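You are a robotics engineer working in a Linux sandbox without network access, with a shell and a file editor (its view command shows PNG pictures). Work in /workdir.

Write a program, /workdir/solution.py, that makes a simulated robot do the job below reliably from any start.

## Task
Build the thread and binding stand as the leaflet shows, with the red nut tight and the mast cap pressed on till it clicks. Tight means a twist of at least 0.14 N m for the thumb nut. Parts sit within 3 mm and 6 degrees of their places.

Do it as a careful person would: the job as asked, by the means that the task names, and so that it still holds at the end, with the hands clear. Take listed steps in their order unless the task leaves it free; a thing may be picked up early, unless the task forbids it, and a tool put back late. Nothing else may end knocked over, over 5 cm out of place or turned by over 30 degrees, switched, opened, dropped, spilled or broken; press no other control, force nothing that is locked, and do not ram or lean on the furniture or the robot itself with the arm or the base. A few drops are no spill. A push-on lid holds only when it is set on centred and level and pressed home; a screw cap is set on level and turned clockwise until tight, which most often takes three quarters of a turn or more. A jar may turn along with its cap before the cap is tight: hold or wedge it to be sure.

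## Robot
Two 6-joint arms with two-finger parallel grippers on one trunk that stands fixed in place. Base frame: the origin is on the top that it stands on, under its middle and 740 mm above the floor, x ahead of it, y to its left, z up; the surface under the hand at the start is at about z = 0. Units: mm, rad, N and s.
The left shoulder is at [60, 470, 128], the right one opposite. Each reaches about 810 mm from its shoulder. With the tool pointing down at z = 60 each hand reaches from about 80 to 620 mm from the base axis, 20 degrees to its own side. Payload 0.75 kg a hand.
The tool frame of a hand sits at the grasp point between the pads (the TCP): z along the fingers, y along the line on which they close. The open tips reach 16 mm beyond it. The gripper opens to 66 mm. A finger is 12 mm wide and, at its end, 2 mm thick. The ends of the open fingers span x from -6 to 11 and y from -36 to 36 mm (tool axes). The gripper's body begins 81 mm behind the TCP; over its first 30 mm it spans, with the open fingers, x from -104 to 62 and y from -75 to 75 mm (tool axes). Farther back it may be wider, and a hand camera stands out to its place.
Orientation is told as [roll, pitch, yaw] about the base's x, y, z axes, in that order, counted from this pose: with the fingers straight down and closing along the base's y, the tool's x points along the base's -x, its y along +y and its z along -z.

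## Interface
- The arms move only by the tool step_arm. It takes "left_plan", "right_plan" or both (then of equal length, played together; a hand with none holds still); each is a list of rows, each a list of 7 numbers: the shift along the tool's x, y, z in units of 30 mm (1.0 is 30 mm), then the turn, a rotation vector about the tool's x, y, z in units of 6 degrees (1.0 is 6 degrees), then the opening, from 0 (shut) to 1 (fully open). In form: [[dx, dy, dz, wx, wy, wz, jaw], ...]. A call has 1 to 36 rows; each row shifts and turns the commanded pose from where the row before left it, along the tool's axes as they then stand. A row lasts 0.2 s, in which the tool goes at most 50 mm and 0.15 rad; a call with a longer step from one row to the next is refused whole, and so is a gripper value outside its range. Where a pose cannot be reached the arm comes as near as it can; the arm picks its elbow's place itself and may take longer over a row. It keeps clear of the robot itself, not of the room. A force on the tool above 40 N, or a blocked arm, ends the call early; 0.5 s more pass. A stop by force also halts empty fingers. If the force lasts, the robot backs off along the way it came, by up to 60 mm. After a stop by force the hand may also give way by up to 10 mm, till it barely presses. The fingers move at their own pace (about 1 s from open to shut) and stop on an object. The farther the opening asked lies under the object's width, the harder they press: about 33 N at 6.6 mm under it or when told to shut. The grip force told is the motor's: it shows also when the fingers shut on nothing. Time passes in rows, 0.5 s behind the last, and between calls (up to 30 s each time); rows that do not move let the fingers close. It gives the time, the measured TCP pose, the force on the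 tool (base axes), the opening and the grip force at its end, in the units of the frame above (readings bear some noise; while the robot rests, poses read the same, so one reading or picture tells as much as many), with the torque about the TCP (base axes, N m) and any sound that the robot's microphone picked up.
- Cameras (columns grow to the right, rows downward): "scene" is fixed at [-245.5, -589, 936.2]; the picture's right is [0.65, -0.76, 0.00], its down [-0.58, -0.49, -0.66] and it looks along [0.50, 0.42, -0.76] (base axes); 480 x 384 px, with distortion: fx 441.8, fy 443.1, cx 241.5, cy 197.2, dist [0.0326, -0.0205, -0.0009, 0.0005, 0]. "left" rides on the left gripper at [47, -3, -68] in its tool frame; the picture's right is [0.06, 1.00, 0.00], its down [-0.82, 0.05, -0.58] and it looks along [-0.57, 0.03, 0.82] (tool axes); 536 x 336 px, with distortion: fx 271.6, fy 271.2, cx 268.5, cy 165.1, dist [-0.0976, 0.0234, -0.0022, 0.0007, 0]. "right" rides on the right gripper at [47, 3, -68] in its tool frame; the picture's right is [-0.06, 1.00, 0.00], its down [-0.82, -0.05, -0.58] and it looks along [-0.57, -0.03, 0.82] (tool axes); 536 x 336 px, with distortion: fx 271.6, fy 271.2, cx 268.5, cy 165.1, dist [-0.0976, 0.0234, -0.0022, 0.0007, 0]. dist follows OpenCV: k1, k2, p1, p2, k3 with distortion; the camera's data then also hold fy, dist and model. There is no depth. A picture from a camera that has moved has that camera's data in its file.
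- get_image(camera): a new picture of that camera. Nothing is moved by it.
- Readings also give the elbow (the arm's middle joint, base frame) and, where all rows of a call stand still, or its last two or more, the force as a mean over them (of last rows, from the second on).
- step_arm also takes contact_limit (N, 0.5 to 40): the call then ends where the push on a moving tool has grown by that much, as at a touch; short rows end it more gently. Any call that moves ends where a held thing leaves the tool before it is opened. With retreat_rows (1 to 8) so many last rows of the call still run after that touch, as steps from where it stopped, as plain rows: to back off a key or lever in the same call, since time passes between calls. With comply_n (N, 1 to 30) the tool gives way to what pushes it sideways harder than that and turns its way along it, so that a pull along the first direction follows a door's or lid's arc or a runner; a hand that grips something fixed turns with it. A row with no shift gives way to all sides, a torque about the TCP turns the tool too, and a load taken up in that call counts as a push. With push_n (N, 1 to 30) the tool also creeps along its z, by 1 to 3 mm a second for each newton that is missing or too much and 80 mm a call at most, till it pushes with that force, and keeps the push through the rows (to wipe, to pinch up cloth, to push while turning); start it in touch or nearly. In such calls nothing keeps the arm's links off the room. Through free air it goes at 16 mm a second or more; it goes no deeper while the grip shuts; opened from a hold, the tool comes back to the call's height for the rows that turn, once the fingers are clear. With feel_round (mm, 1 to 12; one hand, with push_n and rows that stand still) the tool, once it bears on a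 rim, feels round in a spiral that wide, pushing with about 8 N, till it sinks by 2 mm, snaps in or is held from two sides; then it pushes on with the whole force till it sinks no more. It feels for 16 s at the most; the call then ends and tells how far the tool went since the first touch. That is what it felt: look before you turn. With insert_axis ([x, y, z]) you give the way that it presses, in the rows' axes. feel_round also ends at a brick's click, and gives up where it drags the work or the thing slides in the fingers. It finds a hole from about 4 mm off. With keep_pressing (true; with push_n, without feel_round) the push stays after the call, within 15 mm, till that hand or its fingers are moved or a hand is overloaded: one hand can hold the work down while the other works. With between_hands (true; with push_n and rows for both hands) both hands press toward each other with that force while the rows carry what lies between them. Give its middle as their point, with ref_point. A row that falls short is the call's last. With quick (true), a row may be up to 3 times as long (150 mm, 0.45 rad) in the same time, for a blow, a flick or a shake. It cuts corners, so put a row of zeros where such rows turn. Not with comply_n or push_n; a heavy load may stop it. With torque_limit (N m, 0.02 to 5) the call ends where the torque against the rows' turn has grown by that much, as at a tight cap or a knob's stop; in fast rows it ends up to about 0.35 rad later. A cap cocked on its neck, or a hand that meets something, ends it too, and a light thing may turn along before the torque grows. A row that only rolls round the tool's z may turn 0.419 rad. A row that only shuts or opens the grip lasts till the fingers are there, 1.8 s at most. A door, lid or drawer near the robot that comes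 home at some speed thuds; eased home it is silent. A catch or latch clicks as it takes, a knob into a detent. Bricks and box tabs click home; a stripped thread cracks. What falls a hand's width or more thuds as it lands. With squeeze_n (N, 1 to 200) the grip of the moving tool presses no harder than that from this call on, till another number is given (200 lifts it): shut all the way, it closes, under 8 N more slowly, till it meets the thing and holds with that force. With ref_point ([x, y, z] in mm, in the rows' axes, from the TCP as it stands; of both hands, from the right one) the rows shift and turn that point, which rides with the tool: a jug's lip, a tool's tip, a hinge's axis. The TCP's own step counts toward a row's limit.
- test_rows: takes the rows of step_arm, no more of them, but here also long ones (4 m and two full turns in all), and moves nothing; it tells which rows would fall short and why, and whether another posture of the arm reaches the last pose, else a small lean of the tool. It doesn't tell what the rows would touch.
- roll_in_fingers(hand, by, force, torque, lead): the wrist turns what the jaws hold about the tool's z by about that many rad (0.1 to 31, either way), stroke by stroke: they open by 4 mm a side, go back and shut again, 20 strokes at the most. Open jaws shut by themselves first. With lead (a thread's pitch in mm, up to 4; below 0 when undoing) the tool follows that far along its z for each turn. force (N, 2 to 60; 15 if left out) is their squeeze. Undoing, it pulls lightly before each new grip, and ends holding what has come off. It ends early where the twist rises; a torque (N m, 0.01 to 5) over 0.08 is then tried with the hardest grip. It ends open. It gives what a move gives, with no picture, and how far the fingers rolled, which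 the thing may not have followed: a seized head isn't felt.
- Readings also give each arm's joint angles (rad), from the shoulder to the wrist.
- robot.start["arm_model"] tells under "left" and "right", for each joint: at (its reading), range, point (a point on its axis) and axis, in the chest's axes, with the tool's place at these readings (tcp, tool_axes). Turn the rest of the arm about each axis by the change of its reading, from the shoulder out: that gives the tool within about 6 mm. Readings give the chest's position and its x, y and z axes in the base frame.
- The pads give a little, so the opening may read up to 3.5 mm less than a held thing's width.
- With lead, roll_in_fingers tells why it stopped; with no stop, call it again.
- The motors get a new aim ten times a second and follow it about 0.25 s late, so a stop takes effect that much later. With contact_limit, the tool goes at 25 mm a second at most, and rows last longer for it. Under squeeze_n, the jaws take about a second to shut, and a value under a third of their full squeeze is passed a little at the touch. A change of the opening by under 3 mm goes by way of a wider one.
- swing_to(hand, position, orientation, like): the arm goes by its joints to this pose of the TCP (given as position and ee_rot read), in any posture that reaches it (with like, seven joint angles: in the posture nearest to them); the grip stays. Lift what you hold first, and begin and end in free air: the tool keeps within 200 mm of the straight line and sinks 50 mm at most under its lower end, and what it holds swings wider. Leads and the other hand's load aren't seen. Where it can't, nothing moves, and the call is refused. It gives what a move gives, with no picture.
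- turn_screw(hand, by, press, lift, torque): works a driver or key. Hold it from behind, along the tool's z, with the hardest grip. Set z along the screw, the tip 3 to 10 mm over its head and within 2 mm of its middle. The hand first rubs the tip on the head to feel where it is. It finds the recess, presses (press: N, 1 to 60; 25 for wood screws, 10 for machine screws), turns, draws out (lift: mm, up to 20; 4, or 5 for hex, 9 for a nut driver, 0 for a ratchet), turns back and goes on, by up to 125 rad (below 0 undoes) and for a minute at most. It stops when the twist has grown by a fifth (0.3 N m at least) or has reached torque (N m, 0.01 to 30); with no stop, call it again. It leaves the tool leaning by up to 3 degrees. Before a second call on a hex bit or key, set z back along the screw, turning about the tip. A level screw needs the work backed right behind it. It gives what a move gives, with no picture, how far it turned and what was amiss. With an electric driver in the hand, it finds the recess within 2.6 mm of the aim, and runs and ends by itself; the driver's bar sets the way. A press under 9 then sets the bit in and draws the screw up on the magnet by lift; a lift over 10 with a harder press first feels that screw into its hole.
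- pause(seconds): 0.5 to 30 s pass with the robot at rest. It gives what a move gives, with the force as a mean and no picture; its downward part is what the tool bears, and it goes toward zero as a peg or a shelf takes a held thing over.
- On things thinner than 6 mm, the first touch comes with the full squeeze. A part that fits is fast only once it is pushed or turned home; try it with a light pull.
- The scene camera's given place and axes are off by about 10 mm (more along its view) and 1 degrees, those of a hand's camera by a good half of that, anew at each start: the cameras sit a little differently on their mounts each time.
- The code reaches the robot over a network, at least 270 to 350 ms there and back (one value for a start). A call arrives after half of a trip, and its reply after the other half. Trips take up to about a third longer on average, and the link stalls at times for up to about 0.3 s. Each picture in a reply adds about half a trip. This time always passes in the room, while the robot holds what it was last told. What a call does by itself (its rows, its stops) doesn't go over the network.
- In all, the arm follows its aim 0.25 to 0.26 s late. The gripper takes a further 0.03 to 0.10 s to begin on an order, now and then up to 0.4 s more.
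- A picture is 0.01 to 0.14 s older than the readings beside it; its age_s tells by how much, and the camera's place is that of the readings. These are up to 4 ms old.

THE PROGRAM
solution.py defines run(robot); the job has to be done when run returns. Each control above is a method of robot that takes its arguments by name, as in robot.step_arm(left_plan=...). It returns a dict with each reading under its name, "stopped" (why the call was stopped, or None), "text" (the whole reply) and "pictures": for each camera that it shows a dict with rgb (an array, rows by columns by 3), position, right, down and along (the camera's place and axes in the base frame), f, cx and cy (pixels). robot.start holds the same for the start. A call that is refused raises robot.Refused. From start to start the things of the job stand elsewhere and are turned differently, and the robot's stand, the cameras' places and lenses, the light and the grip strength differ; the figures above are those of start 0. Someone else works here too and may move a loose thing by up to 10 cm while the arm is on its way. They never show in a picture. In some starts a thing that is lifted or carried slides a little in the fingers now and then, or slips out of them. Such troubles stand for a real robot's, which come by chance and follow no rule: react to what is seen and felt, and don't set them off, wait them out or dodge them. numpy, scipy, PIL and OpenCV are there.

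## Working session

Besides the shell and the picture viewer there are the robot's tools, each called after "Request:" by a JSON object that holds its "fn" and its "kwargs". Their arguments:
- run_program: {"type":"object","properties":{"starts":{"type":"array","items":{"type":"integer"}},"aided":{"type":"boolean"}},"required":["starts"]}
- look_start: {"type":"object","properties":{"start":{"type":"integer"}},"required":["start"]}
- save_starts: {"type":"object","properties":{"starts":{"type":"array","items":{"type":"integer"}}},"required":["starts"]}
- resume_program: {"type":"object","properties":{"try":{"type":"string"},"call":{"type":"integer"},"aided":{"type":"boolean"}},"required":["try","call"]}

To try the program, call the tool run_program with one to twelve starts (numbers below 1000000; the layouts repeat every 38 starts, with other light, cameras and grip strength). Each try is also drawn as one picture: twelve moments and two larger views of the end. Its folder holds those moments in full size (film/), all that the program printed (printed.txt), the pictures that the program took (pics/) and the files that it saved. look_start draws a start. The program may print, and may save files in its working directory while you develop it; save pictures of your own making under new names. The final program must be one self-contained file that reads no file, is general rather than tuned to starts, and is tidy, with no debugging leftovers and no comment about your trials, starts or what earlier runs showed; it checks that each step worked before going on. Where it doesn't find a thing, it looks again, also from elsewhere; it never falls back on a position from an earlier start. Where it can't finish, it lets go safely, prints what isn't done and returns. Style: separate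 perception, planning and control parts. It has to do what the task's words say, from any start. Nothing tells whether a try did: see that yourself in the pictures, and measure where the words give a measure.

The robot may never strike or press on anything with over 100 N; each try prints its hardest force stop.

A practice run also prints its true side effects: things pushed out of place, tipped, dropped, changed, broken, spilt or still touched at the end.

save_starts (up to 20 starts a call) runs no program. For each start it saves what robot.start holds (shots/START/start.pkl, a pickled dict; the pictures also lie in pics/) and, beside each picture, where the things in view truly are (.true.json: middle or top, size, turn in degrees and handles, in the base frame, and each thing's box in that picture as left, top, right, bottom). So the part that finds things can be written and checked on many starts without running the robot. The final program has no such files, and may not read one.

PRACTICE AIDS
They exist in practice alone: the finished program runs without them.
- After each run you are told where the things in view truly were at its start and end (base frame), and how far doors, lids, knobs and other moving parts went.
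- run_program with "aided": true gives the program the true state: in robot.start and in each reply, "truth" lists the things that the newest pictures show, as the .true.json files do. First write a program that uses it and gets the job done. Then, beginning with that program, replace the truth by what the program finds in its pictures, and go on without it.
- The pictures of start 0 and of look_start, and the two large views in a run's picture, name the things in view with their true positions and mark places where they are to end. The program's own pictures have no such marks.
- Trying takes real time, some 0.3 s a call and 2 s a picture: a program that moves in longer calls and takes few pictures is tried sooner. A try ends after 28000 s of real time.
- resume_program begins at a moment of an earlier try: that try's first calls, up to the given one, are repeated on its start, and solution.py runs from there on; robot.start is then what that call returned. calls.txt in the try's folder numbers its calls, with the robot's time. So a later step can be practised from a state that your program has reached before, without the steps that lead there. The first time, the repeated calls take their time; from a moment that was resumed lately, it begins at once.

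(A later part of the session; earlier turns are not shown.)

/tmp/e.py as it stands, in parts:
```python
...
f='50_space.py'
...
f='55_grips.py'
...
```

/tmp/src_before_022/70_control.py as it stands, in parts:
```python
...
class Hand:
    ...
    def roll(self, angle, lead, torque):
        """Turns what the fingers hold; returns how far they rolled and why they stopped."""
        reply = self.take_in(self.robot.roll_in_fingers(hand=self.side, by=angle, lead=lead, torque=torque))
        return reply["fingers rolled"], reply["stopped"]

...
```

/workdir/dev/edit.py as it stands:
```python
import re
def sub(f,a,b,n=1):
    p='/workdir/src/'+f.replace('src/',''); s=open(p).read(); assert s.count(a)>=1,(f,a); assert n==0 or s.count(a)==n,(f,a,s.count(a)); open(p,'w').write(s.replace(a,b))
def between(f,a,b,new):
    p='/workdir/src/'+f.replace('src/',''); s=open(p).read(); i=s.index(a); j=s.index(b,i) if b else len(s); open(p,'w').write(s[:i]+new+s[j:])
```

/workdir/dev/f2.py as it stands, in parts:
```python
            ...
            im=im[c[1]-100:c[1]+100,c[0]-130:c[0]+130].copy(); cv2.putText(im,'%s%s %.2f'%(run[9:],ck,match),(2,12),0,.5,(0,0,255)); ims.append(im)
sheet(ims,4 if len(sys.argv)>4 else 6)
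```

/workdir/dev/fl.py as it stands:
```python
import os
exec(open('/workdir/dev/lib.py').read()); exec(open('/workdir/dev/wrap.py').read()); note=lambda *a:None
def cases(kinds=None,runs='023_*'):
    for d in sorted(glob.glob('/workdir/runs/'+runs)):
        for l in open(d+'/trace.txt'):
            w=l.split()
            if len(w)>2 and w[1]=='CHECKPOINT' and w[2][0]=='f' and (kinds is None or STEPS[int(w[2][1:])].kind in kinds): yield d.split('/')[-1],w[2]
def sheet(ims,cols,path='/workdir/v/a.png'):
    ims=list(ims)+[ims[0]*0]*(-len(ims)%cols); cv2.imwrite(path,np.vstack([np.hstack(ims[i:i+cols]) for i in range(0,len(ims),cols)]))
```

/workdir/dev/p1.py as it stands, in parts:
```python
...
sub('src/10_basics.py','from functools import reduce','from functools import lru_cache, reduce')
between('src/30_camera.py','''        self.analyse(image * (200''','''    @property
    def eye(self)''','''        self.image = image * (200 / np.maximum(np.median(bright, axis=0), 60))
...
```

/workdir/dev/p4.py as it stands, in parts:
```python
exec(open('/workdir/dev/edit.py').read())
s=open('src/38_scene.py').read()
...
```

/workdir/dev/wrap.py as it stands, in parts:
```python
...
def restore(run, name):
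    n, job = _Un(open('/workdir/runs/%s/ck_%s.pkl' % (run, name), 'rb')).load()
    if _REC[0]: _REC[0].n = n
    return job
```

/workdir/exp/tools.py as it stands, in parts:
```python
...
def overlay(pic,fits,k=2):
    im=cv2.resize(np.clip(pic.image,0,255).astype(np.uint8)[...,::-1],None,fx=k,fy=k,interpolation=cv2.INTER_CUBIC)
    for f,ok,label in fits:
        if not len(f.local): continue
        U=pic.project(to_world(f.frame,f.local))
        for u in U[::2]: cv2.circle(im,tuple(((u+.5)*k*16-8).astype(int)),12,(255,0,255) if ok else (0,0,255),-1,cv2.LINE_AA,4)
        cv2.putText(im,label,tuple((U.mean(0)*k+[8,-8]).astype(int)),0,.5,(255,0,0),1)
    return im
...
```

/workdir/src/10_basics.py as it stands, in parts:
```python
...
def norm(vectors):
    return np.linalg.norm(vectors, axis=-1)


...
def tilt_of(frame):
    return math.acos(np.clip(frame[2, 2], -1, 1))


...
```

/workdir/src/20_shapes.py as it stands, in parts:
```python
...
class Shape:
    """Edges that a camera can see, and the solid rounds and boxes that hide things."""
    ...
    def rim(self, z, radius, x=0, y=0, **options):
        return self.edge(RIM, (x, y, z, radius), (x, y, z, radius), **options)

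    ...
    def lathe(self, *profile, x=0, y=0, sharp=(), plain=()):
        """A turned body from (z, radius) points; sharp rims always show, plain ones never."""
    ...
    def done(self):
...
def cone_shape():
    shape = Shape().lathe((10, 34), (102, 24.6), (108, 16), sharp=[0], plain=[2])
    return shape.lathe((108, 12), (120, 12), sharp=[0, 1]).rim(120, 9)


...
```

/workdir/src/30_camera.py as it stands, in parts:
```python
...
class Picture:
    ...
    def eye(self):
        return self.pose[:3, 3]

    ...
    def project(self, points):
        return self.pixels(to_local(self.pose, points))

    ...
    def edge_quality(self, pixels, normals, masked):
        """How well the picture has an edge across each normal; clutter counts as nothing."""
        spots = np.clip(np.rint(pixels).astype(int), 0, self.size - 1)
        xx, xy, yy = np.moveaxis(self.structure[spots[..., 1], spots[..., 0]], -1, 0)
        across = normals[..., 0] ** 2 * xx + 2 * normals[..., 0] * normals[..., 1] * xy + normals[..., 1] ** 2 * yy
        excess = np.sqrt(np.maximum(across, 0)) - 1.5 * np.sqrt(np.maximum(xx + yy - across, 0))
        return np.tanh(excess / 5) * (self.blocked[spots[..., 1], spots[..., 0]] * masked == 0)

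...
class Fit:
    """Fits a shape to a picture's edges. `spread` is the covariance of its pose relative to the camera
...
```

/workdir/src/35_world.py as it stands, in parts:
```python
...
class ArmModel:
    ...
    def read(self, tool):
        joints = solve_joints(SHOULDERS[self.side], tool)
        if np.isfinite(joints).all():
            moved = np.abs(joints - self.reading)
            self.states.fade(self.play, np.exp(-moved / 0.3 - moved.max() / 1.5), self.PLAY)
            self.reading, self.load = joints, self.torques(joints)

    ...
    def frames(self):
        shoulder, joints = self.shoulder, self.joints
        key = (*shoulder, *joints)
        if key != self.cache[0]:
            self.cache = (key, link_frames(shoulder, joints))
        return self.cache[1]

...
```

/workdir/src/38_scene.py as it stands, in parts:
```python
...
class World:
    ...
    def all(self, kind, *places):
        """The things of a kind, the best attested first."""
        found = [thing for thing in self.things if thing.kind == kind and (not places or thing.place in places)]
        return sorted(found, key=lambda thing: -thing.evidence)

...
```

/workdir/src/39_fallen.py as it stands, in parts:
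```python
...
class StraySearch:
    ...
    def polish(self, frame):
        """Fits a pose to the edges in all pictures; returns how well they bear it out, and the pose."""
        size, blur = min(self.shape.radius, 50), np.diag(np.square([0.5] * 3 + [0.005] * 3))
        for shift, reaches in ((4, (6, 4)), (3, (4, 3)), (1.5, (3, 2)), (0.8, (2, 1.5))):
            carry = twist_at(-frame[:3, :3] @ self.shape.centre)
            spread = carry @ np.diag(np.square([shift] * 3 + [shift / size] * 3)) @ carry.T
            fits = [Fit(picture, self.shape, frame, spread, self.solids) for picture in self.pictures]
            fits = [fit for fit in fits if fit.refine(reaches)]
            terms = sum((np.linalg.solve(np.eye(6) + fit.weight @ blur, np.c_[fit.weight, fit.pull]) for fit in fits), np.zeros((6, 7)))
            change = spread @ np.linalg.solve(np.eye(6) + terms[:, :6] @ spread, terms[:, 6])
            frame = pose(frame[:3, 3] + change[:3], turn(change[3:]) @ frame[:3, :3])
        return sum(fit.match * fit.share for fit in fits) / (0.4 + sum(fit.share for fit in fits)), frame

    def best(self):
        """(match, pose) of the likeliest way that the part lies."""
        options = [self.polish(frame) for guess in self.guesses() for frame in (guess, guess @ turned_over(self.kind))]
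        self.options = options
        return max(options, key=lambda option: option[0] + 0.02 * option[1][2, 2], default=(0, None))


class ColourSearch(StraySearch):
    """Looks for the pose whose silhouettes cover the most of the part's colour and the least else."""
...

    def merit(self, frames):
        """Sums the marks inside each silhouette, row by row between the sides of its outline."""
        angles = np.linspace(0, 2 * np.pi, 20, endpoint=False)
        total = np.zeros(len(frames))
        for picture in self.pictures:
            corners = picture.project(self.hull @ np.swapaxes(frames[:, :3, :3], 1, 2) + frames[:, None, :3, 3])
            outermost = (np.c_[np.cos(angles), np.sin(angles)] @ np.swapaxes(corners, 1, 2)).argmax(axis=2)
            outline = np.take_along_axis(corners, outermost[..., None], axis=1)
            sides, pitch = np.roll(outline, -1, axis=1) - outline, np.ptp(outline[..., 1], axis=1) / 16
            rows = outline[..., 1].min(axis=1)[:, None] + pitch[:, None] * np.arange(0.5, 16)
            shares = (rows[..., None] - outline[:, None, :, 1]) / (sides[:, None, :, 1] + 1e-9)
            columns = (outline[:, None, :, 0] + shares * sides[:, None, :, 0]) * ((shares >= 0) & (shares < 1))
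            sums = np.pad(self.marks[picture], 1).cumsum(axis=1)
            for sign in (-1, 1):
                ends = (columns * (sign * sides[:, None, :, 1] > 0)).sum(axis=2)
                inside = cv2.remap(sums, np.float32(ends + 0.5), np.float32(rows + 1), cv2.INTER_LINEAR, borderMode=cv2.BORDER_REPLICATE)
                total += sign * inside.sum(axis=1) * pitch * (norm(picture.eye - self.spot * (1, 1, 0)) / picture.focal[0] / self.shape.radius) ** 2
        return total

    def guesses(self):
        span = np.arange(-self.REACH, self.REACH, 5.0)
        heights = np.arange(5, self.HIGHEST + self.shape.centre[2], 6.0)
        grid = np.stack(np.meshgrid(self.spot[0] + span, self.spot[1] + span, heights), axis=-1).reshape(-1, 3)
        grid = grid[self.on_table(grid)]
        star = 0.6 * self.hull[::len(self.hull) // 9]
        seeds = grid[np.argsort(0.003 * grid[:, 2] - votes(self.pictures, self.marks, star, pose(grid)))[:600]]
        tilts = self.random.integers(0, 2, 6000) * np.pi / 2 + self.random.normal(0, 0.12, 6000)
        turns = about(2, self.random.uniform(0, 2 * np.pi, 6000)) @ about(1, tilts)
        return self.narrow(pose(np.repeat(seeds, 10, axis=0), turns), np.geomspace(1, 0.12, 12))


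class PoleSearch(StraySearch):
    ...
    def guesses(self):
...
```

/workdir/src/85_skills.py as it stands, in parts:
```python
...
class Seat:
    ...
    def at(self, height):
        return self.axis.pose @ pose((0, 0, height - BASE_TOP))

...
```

View /workdir/v/a.png

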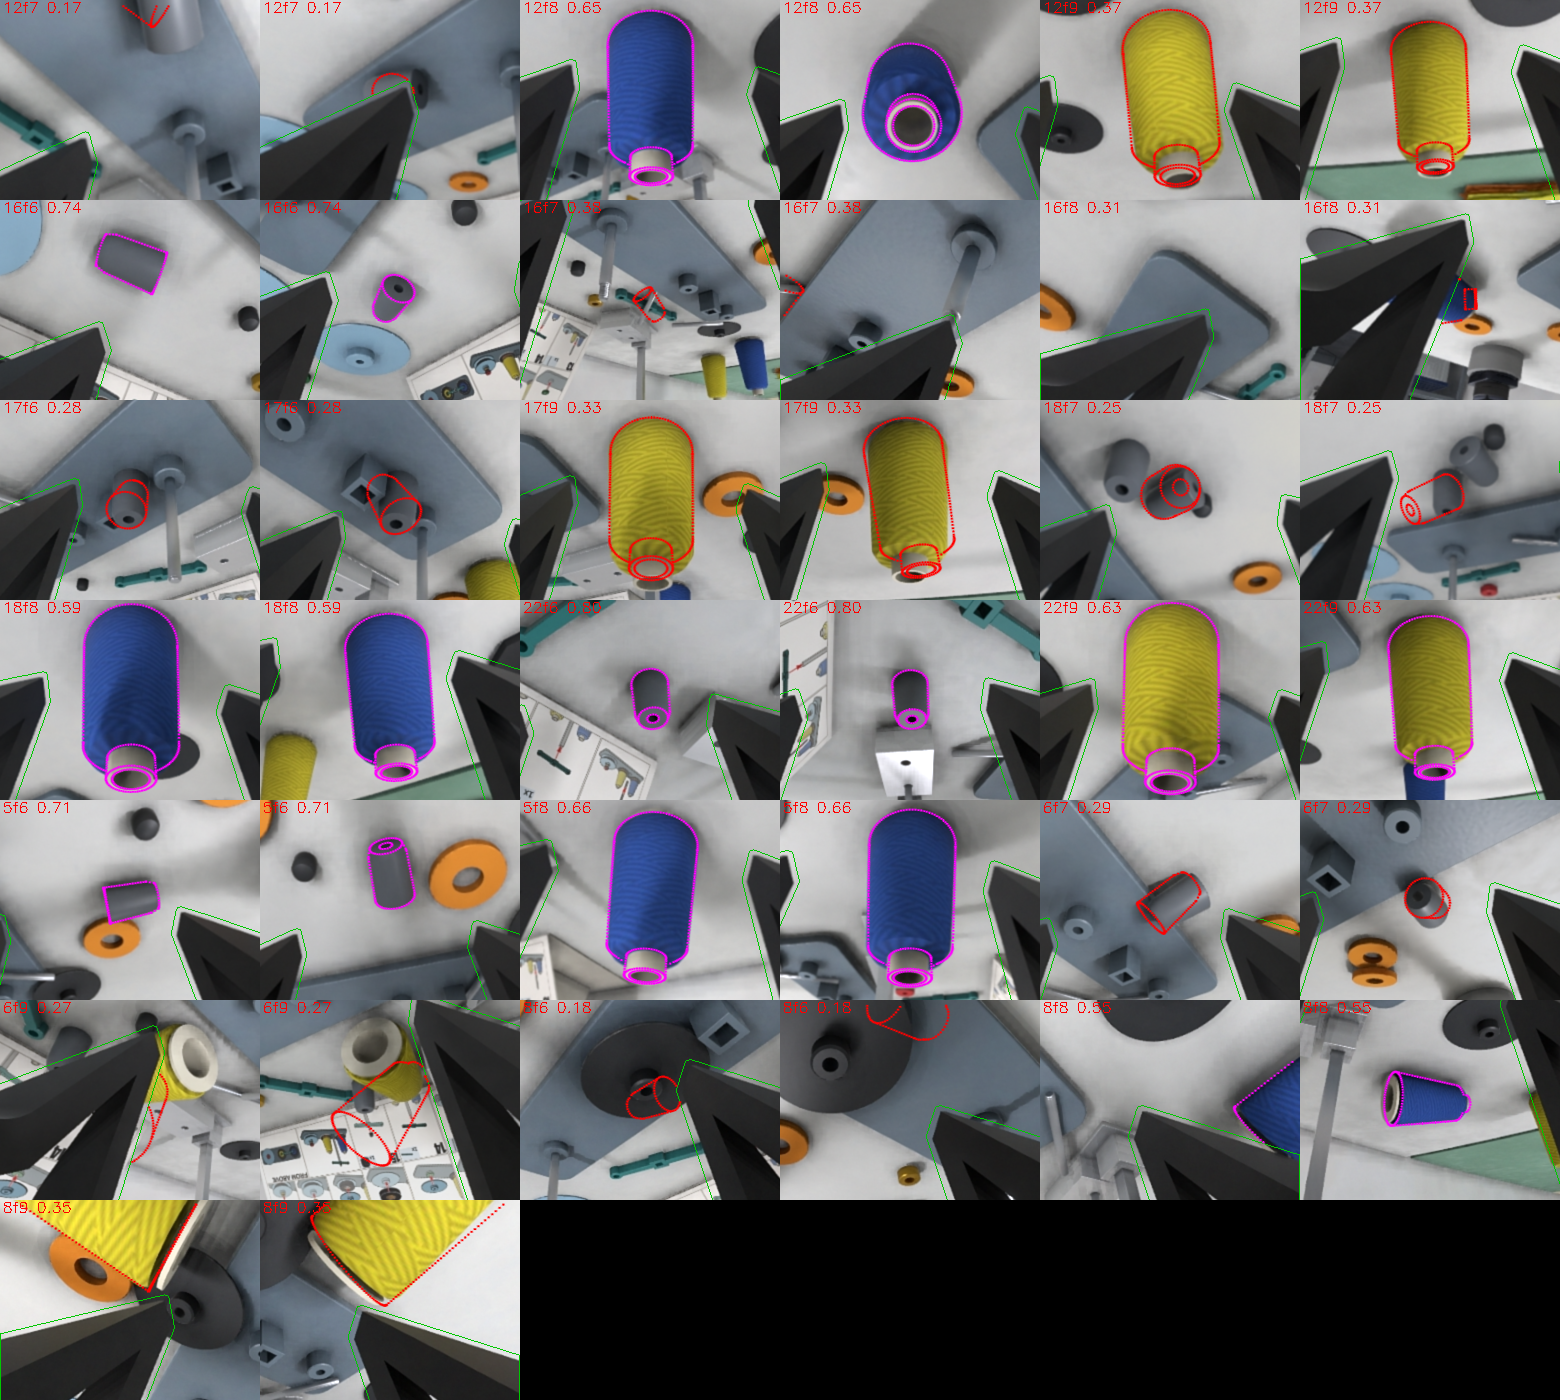

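```bash
cd /workdir && export OMP_NUM_THREADS=1 OPENBLAS_NUM_THREADS=1; cat > dev/f3.py <<'E'
exec(open('/workdir/dev/fl.py').read())
SH=lambda r,h,ri: cone_shape().lathe((0,r),(h,r),sharp=[0]).rim(0,ri).done()
ims=[]
for run,ck,ctr,tilt in (('023_start8','f8',(456,353,31),95),('023_start8','f9',(179,84,28),95),('023_start6','f9',(500,-60,60),170)):
    job=restore(run,ck); w=job.world; kind=job.kind; pics=job.pics[:2]
    S=ColourSearch(w,pics,kind,job.at[:3,3]); m,f=S.best(); S.shape=SH(29,3,17)
    for _ in range(3): m,f=S.polish(f)
    print(m,f[:3,3],tilt_of(f)*57)
    for p in pics:
        im=overlay(p,[(Fit(p,S.shape,f,np.eye(6)),True,'')],4); c=np.clip(p.project(f[:3,3]),(70,70),(466,266)).astype(int)*4
        ims.append(im[c[1]-260:c[1]+260,c[0]-260:c[0]+260])
sheet(ims,3)
E
python - <<'E'
exec(open('/workdir/dev/edit.py').read())
between('39_fallen.py','''    def merit(self, frames):
        """Sums the marks''','''    def guesses(self):
        span''','''    def covered(self, picture, outline, sides):
        """The sum of the marks inside each outline, taken row by row between its sides."""
        pitch = np.ptp(outline[..., 1], axis=1) / 16
        rows = outline[..., 1].min(axis=1)[:, None] + pitch[:, None] * np.arange(0.5, 16)
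        shares = (rows[..., None] - outline[:, None, :, 1]) / (sides[:, None, :, 1] + 1e-9)
        columns = (outline[:, None, :, 0] + shares * sides[:, None, :, 0]) * ((shares >= 0) & (shares < 1))
        sums = np.pad(self.marks[picture], 1).cumsum(axis=1)
        left, right = (cv2.remap(sums, np.float32((columns * (sign * sides[:, None, :, 1] > 0)).sum(axis=2) + 0.5), np.float32(rows + 1),
                                 cv2.INTER_LINEAR, borderMode=cv2.BORDER_REPLICATE) for sign in (-1, 1))
        return (right - left).sum(axis=1) * pitch

    def merit(self, frames):
        angles = np.linspace(0, 2 * np.pi, 20, endpoint=False)
        total = np.zeros(len(frames))
        for picture in self.pictures:
            corners = picture.project(self.hull @ np.swapaxes(frames[:, :3, :3], 1, 2) + frames[:, None, :3, 3])
            outermost = (np.c_[np.cos(angles), np.sin(angles)] @ np.swapaxes(corners, 1, 2)).argmax(axis=2)
            outline = np.take_along_axis(corners, outermost[..., None], axis=1)
            sides = np.roll(outline, -1, axis=1) - outline
            edges = picture.edge_quality(outline + np.reshape([0.15, 0.5, 0.85], (3, 1, 1, 1)) * sides,
                                         sides[..., ::-1] * (-1, 1) / (norm(sides)[..., None] + 1e-9), True)
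            size = picture.focal[0] * self.shape.radius / norm(picture.eye - self.spot * (1, 1, 0))
            total += self.covered(picture, outline, sides) / size ** 2 + 0.3 * (np.maximum(edges, 0).mean(axis=0) * norm(sides)).sum(axis=1) / size
        return total

''')
sub('30_camera.py','''        spots = np.clip(np.rint(pixels).astype(int), 0, self.size - 1)
        xx, xy, yy''','''        spots = np.clip(np.rint(pixels).astype(int), 0, self.size - 1)
        xx, xy, yy''')
E
python dev/f3.py
```

```text
0.44773994474487333 [485.91 297.63  35.38] 93.80413431967195
0.40815347893778436 [248.28  81.29  32.15] 92.57542157942919
0.3357939252508725 [ 542.82 -138.08   13.76] 29.073301097428875
```

View /workdir/v/a.png

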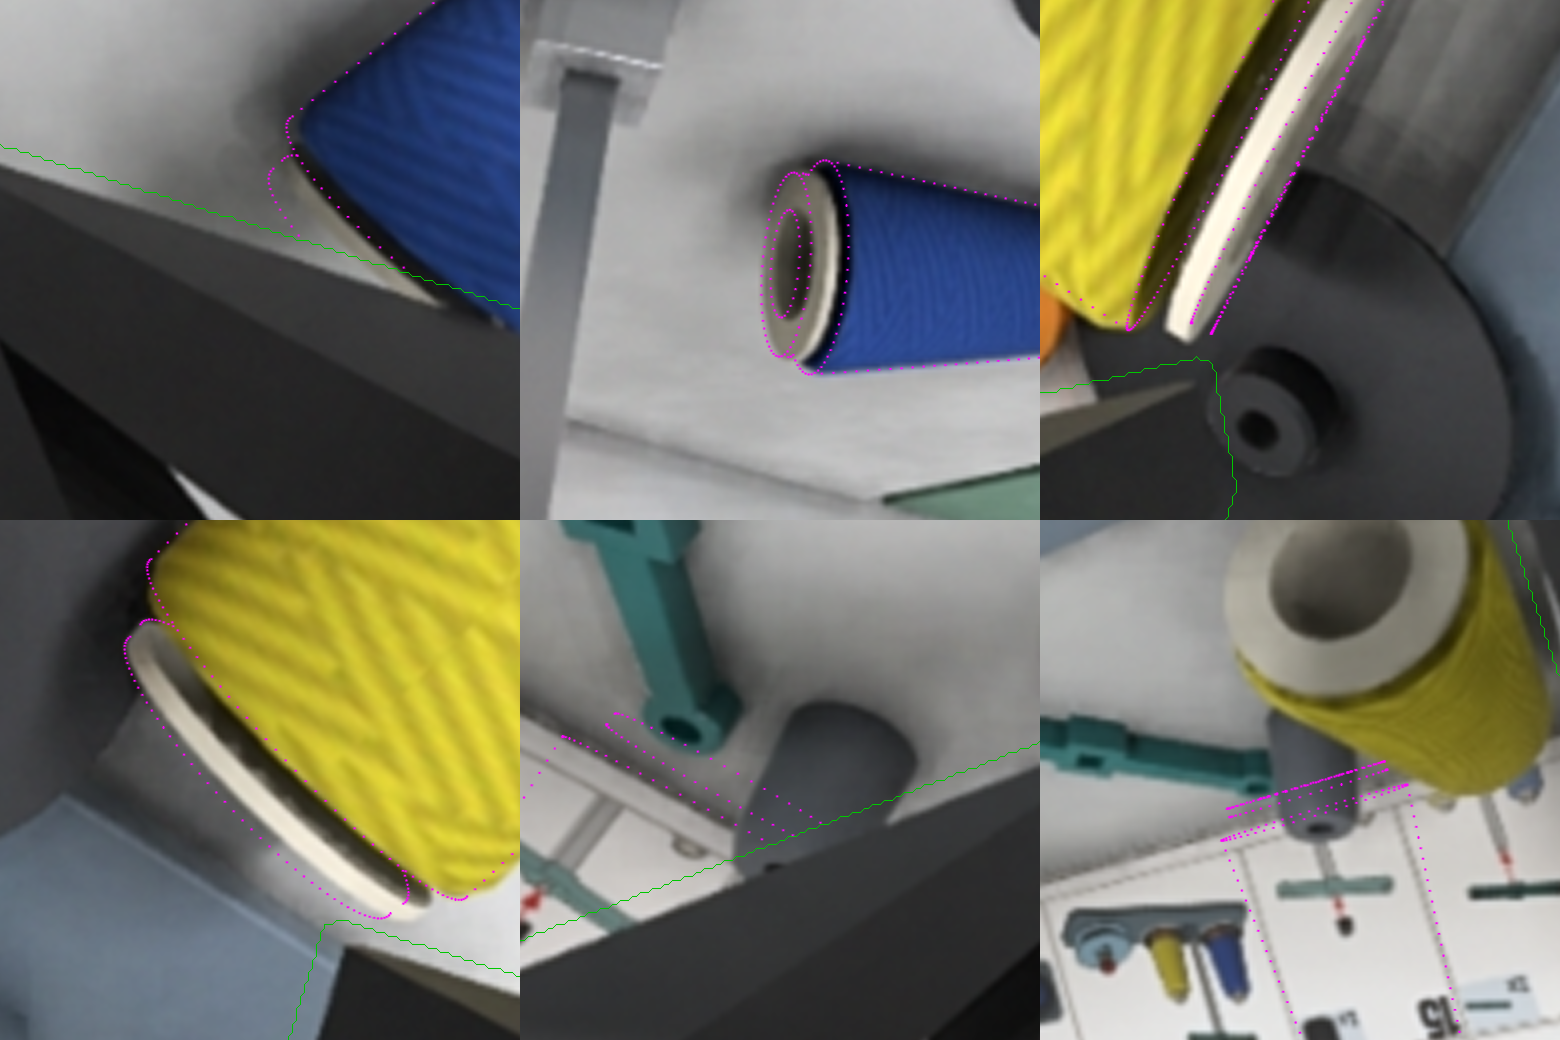

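```bash
cd /workdir && export OMP_NUM_THREADS=1 OPENBLAS_NUM_THREADS=1; cat > dev/f3.py <<'E'
exec(open('/workdir/dev/fl.py').read())
def SH(v):
    s=Shape().lathe((108, 12), (120, 12), sharp=[0, 1]).rim(120, 9)
    if v[0]: s.lathe((v[0],v[1]),(v[2], 34), (102, 24.6), (108, 16), sharp=[0], plain=[3])
    else: s.lathe((10, 34), (102, 24.6), (108, 16), sharp=[0], plain=[2])
    if v[3]: s.lathe((0,v[3]),(v[4],v[3]),sharp=[0,1]).rim(0,17.5)
    return s.done()
V=[(0,0,0,0,0),(0,0,0,30,2.5),(8,32,10,30,2.5),(8,32,10,31,2.5),(8,31,12,30,2.5),(8,31,12,31,3),(7,31,11,30,2)]
for run,ck in cases(['blue cone','yellow cone']):
    job=restore(run,ck); w=job.world; kind=job.kind; pics=job.pics[:2]; t=w.all(kind,'table')
    if run[4:]+ck in ('start6f9','start16f8'): continue
    f=t[0].pose if t else None
    w.things=[x for x in w.things if x not in t]
    S=ColourSearch(w,pics,kind,job.at[:3,3])
    if f is None: m,f=S.best()
    out=[]
    for v in V:
        S.shape=SH(v); m,g=S.polish(f); m,g=S.polish(g); out.append((m,g[2,3]))
    print(run,ck,np.array(out).T[0],np.array(out).T[1].round(1))
E
python dev/f3.py
```

```text
023_start12 f8 [0.61 0.6  0.6  0.58 0.59 0.58 0.6 ] [-0.4 -0.4 -0.4 -0.4 -0.5 -0.6 -0.5]
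023_start12 f9 [0.61 0.57 0.57 0.54 0.55 0.52 0.56] [-0.1 -0.1 -0.1 -0.1 -0.2 -0.3 -0.2]
023_start17 f9 [0.61 0.59 0.59 0.56 0.58 0.56 0.58] [-0.1 -0.  -0.1 -0.1 -0.2 -0.2 -0.1]
023_start18 f8 [0.59 0.58 0.57 0.54 0.58 0.55 0.57] [0.4 0.4 0.4 0.4 0.2 0.2 0.3]
023_start22 f9 [0.59 0.57 0.57 0.54 0.58 0.56 0.58] [-0.3 -0.3 -0.3 -0.4 -0.5 -0.5 -0.4]
023_start5 f8 [0.63 0.6  0.6  0.56 0.59 0.57 0.59] [-0.4 -0.4 -0.4 -0.4 -0.5 -0.5 -0.5]
023_start8 f8 [0.5  0.42 0.53 0.51 0.55 0.52 0.56] [33.4 35.5 36.9 36.4 37.1 36.7 37. ]
023_start8 f9 [0.45 0.45 0.39 0.38 0.39 0.39 0.38] [34.5 34.2 33.7 34.1 33.5 33.1 33.4]
```

```bash
cd /workdir && export OMP_NUM_THREADS=1 OPENBLAS_NUM_THREADS=1; (python dev/f2.py "holder,blue cone,yellow cone" 0 19 > /tmp/a.txt; cp v/a.png v/b.png) & (sleep 150; true) ; wait; cat /tmp/a.txt | cut -c1-170
```

```text
start12 f7 holder 2 [] -> (array([ 302., -122.,   39.]), 4) [0.2  0.16 0.14 0.14 0.13 0.13] 6.4
start12 f8 blue cone 3 [(2.4, array([273.56, 221.26,   0.01]))] -> (array([274., 221.,  65.]), 0) [0.65 0.22 0.21 0.2 ] 7.8
start12 f9 yellow cone 3 [(2.5, array([449.1 , 376.71,   0.01]))] -> (array([449., 377.,  65.]), 1) [0.65 0.31 0.28 0.27 0.25 0.25] 10.3
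start16 f6 holder 2 [] -> (array([ 417., -219.,   14.]), 92) [0.74 0.7  0.39 0.34 0.33 0.31] 6.0
start16 f7 holder 2 [] -> (array([371., -28.,  42.]), 138) [0.4  0.36 0.35 0.35 0.34 0.33] 5.9
start16 f8 blue cone 2 [] -> (array([177., 207.,  34.]), 103) [0.27 0.18 0.16 0.14 0.13 0.13] 7.0
start17 f6 holder 2 [] -> (array([338., 116.,  36.]), 0) [0.68 0.3  0.29 0.28 0.25 0.25] 6.5
start17 f9 yellow cone 3 [(2.4, array([353.44, 278.86,   0.01]))] -> (array([354., 279.,  65.]), 0) [0.64 0.33 0.32 0.31 0.31 0.3 ] 13.4
start18 f7 holder 2 [] -> (array([ 199., -145.,   14.]), 95) [0.62 0.37 0.27 0.25 0.25 0.24] 6.0
start18 f8 blue cone 2 [(2.3, array([179.07, 307.12,   0.  ]))] -> (array([179., 307.,  65.]), 0) [0.59 0.38 0.26 0.23 0.22 0.19] 7.8
start22 f6 holder 3 [(2.8, array([509.42, -75.01,   0.  ]))] -> (array([509., -75.,  21.]), 0) [0.8  0.8  0.36 0.34 0.3  0.29] 6.7
start22 f9 yellow cone 3 [(2.3, array([220.29, 110.89,   0.01]))] -> (array([221., 111.,  65.]), 0) [0.63 0.27 0.24 0.23] 8.9
start5 f6 holder 2 [] -> (array([162.,   1.,  14.]), 93) [0.7  0.7  0.36 0.31 0.31 0.31] 5.3
start5 f8 blue cone 3 [(2.4, array([514.23, 261.14,   0.  ]))] -> (array([515., 261.,  65.]), 1) [0.66 0.31 0.23 0.22 0.21 0.21] 12.4
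start6 f7 holder 2 [] -> (array([257., -46.,  22.]), 68) [0.62 0.61 0.42 0.4  0.29 0.29] 5.7
start6 f9 yellow cone 2 [] -> (array([ 574., -138.,   71.]), 29) [0.44 0.33 0.31 0.31 0.3  0.28] 7.2
start8 f6 holder 2 [] -> (array([279.,  34.,  69.]), 43) [0.27 0.21 0.21 0.19 0.17 0.16] 5.3
start8 f8 blue cone 2 [] -> (array([455., 352.,  31.]), 95) [0.52 0.33 0.28 0.26 0.26 0.26] 7.8
start8 f9 yellow cone 2 [] -> (array([184.,  83.,  29.]), 94) [0.45 0.35 0.3  0.27 0.23 0.21] 7.0
```

View /workdir/v/b.png

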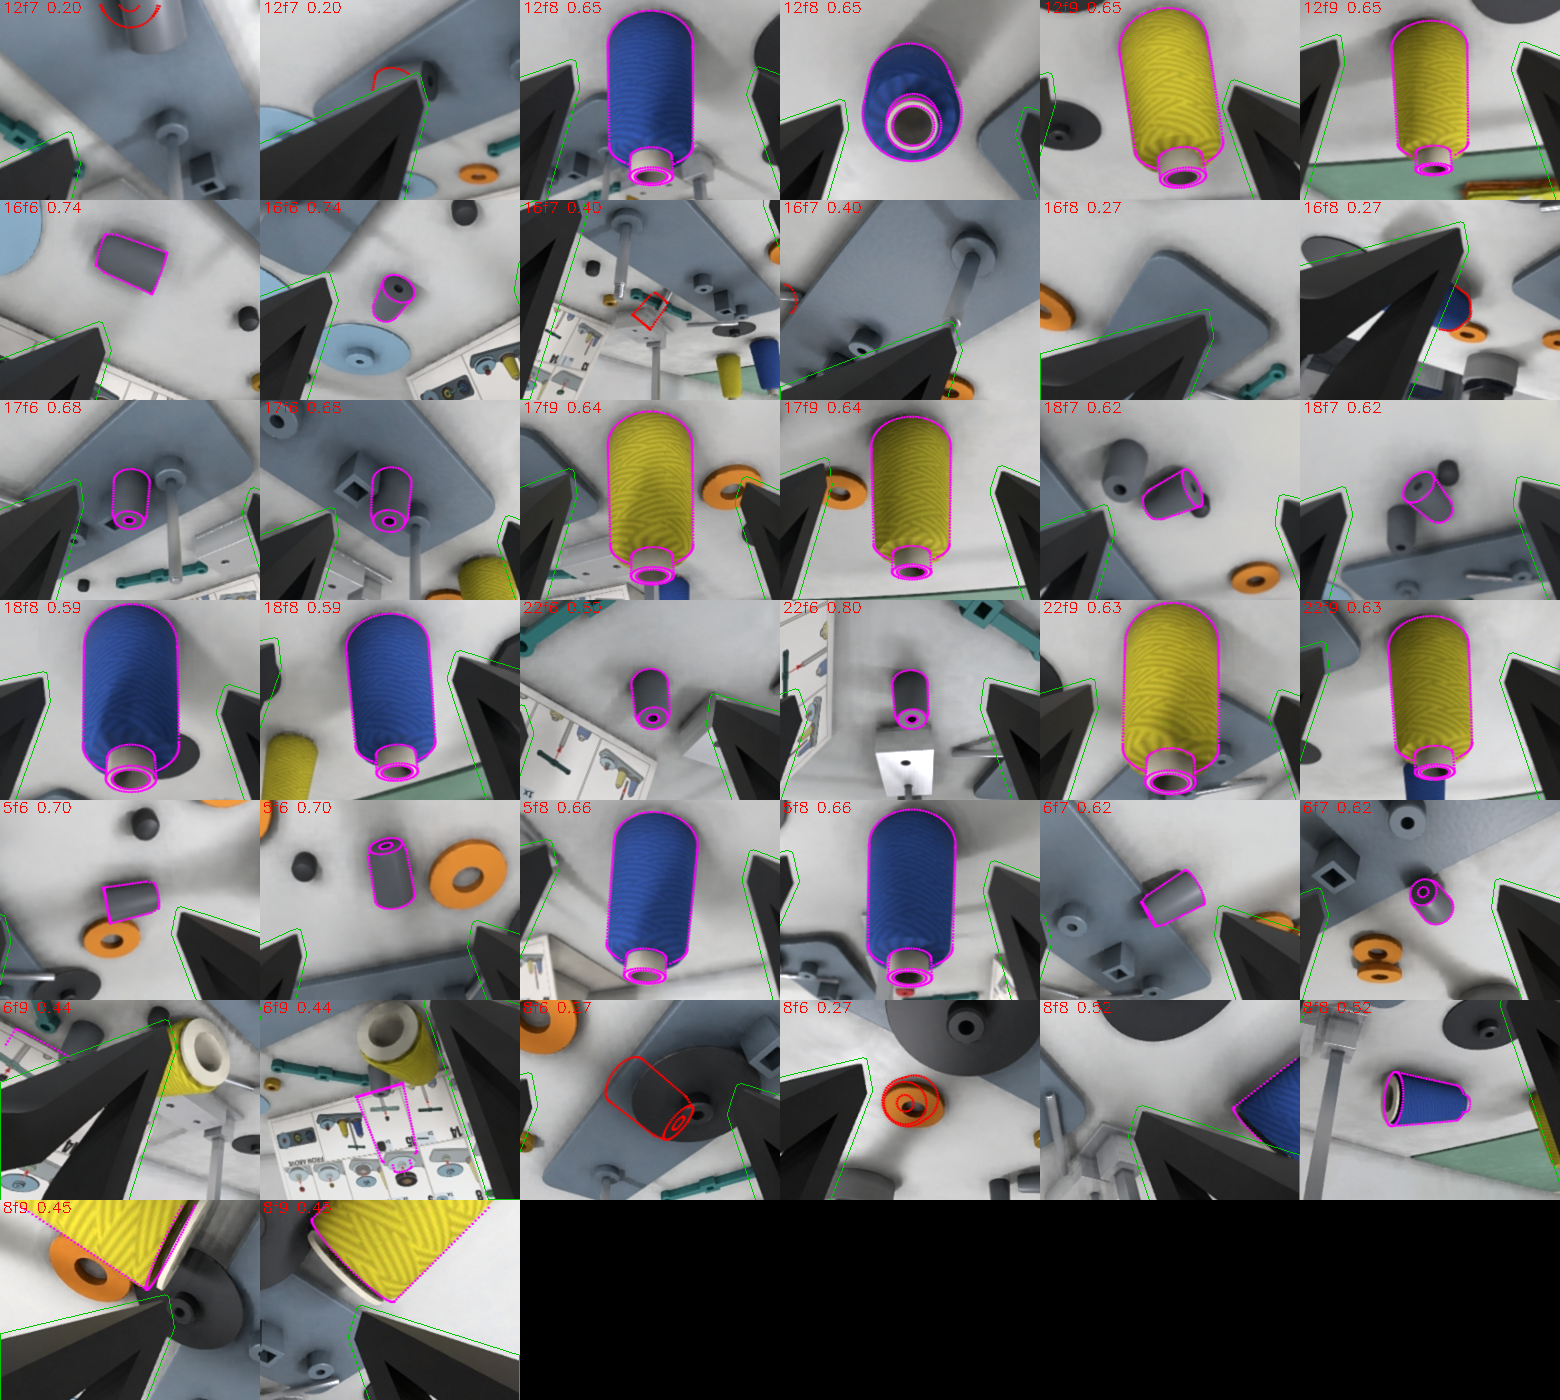

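```bash
cd /workdir && export OMP_NUM_THREADS=1 OPENBLAS_NUM_THREADS=1; python - <<'E'
exec(open('/workdir/dev/edit.py').read())
sub('39_fallen.py','fits = [Fit(picture, self.shape, frame, spread, self.solids) for','fits = [Fit(picture, self.shape, frame, spread, self.solids + self.screens) for')
E
sed -i "s#^sheet(ims,4 if len(sys.argv)>4 else 6)#sheet(ims,4 if len(sys.argv)>4 else 6,'/workdir/v/'+os.environ.get('OUT','a')+'.png')#" dev/f2.py
(OUT=b python dev/f2.py "plate,disc,cap,nut,collar,guide,roll,foam,felt" 0 30 > /tmp/b.txt 2>&1) & python dev/f2.py "pin,mast" 0 21 | cut -c1-170; wait; cat /tmp/b.txt | cut -c1-170
```

```text
start12 f16 mast 2 [] -> (array([409., -26.,  37.]), 92) [0.41 0.4  0.4  0.4  0.39 0.38] 4.6
start16 f0 pin 2 [] -> (array([397.,  37.,   5.]), 86) [0.38 0.38 0.37 0.36 0.36 0.36] 3.5
start16 f1 pin 2 [] -> (array([378., 168.,  10.]), 89) [0.4  0.39 0.37 0.37 0.37 0.36] 3.5
start16 f16 mast 2 [] -> (array([227., -36.,   5.]), 90) [0.49 0.48 0.48 0.45 0.44 0.44] 4.6
start17 f1 pin 2 [] -> (array([444.,  -8.,  45.]), 60) [0.46 0.46 0.45 0.45 0.39 0.38] 3.2
start17 f16 mast 2 [] -> (array([345.,  59.,  18.]), 94) [0.41 0.39 0.39 0.38 0.29 0.27] 5.0
start18 f0 pin 3 [] -> (array([395., -51.,  16.]), 89) [0.46 0.46 0.44 0.4  0.37 0.37] 5.3
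start18 f1 pin 2 [] -> (array([ 356., -101.,   13.]), 91) [0.35 0.31 0.27 0.26 0.24 0.23] 2.1
start18 f16 mast 2 [] -> (array([434., -65.,   3.]), 86) [0.46 0.43 0.41 0.39 0.39 0.35] 2.9
start22 f0 pin 2 [] -> (array([ 479., -144.,    9.]), 88) [0.54 0.54 0.51 0.51 0.45 0.44] 2.7
start22 f16 mast 2 [] -> (array([271., -90.,  21.]), 89) [0.54 0.5  0.48 0.46 0.43 0.41] 3.7
start28 f0 pin 2 [] -> (array([338.,  60.,  19.]), 90) [0.62 0.62 0.47 0.33 0.32 0.31] 2.5
start28 f1 pin 2 [] -> (array([349., -74.,  28.]), 78) [0.65 0.64 0.38 0.38 0.34 0.31] 2.7
start28 f16 mast 2 [] -> (array([ 417., -168.,   51.]), 110) [0.3  0.27 0.26 0.24 0.23 0.23] 4.5
start5 f0 pin 2 [] -> (array([310.,  65.,  19.]), 91) [0.58 0.58 0.58 0.58 0.32 0.32] 3.5
start5 f16 mast 2 [] -> (array([382., -18.,  29.]), 89) [0.45 0.42 0.4  0.37 0.33 0.32] 5.2
start6 f0 pin 3 [] -> (array([386.,  52.,  19.]), 89) [0.63 0.63 0.63 0.63 0.6  0.6 ] 5.3
start6 f1 pin 3 [] -> (array([394., -28.,  14.]), 88) [0.48 0.48 0.48 0.47 0.45 0.45] 5.5
start6 f16 mast 2 [] -> (array([ 397., -131.,   19.]), 90) [0.42 0.38 0.36 0.31 0.28 0.27] 4.0
start8 f0 pin 2 [] -> (array([398., 163.,  12.]), 83) [0.44 0.44 0.44 0.44 0.39 0.39] 3.8
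start12 f2 plate 2 [(2.8, array([364.  , 321.46,  -0.  ]))] -> (array([364., 322.,  -5.]), 179) [0.82 0.82 0.72 0.72 0.2  0.18] 6.0
start12 f13 disc 2 [(2.4, array([ 477.09, -330.47,   -0.  ]))] -> (array([ 477., -330.,    6.]), 0) [0.59 0.58 0.38 0.24 0.2  0.2 ] 7.6
start12 f18 cap 2 [] -> (array([419.,  53.,  50.]), 66) [0.37 0.36 0.35 0.32 0.29 0.29] 4.5
start16 f14 collar 2 [(2.0, array([448.13, -29.94,   0.  ]))] -> (array([448., -30.,   6.]), 1) [0.76 0.76 0.76 0.76 0.48 0.41] 5.1
start16 f15 nut 2 [] -> (array([264., -95.,  23.]), 1) [0.74 0.72 0.51 0.5  0.41 0.4 ] 6.1
start17 f3 plate 2 [(1.9, array([105.77, 104.18,   0.  ]))] -> (array([106., 103.,  -5.]), 178) [0.75 0.66 0.21 0.2  0.2  0.2 ] 5.8
start17 f11 disc 2 [(2.7, array([ 511.36, -278.2 ,   -0.01]))] -> (array([ 512., -278.,    6.]), 0) [0.63 0.54 0.31 0.3  0.22 0.21] 6.7
start17 f17 guide 3 [(2.9, array([482.79,  30.66,  -0.  ]))] -> (array([482.,  31.,   7.]), 68) [0.49 0.48 0.48 0.45 0.41 0.4 ] 9.2
start17 f18 cap 3 [] -> (array([422., -63.,   9.]), 135) [0.72 0.71 0.69 0.69 0.49 0.49] 6.7
start18 f12 roll 2 [] -> (array([ 125., -414.,   43.]), 51) [0.2  0.17 0.16 0.14 0.14 0.13] 5.3
start18 f15 nut 2 [] -> (array([ 419., -210.,   17.]), 159) [0.52 0.42 0.39 0.39 0.38 0.37] 5.4
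start18 f18 cap 2 [] -> (array([ 365., -210.,   44.]), 69) [0.25 0.25 0.25 0.24 0.23 0.23] 4.4
start22 f2 plate 2 [(2.8, array([489.09, 221.89,  -0.  ]))] -> (array([489., 221.,  -5.]), 179) [0.82 0.82 0.74 0.73] 5.6
start22 f13 disc 2 [(2.5, array([ 454.64, -334.36,   -0.  ]))] -> (array([ 455., -333.,    5.]), 0) [0.65 0.63 0.29 0.29 0.22 0.21] 5.9
start22 f14 collar 2 [] -> (array([ 305., -154.,   21.]), 1) [0.68 0.68 0.6  0.6  0.54 0.54] 5.1
start22 f18 cap 2 [] -> (array([293., -15.,  23.]), 1) [0.73 0.73 0.66 0.55 0.55 0.53] 4.5
start28 f18 cap 2 [(3.0, array([ 188.96, -235.21,    0.  ]))] -> (array([ 189., -235.,    8.]), 1) [0.81 0.81 0.57 0.57 0.54 0.54] 5.2
start5 f2 plate 2 [] -> (array([267., 134.,   7.]), 164) [0.67 0.59 0.49 0.31 0.25 0.21] 7.7
start5 f11 disc 2 [(2.6, array([ 485.69, -426.09,   -0.  ]))] -> (array([ 486., -426.,    6.]), 0) [0.66 0.65 0.64 0.49 0.19 0.19] 5.8
start5 f15 nut 2 [(2.7, array([ 254.97, -114.51,    0.  ]))] -> (array([ 255., -115.,    8.]), 1) [0.69 0.68 0.68 0.68 0.52 0.52] 5.7
start5 f18 cap 2 [(3.0, array([147.1 , -62.64,   0.  ]))] -> (array([147., -63.,   7.]), 0) [0.82 0.82 0.59 0.59 0.54 0.52] 4.7
start6 f4 foam 2 [] -> (array([168.,  85.,  10.]), 11) [0.73 0.72 0.71 0.7  0.3  0.27] 5.8
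start6 f12 roll 2 [] -> (array([ 379., -283.,   25.]), 161) [0.8  0.8  0.76 0.76 0.34 0.29] 7.2
start6 f14 collar 2 [] -> (array([ 367., -223.,   26.]), 90) [0.69 0.66 0.49 0.49 0.49 0.49] 6.2
start6 f17 guide 2 [(2.7, array([ 486.19, -182.67,   -0.  ]))] -> (array([576., -83.,  21.]), 76) [0.3  0.29 0.29 0.28 0.25 0.23] 7.4
start8 f3 plate 2 [] -> (array([326.,  26.,  28.]), 178) [0.71 0.62 0.32 0.27 0.27 0.2 ] 8.4
start8 f10 felt 2 [] -> (array([ 440., -330.,   17.]), 28) [0.7  0.7  0.69 0.69 0.43 0.4 ] 5.9
start8 f15 nut 2 [(2.7, array([171.71, -80.22,   0.  ]))] -> (array([172., -80.,   8.]), 1) [0.7  0.7  0.68 0.68 0.55 0.48] 6.6
start8 f18 cap 2 [] -> (array([ 407., -275.,    9.]), 107) [0.58 0.53 0.51 0.48 0.43 0.42] 5.6
```

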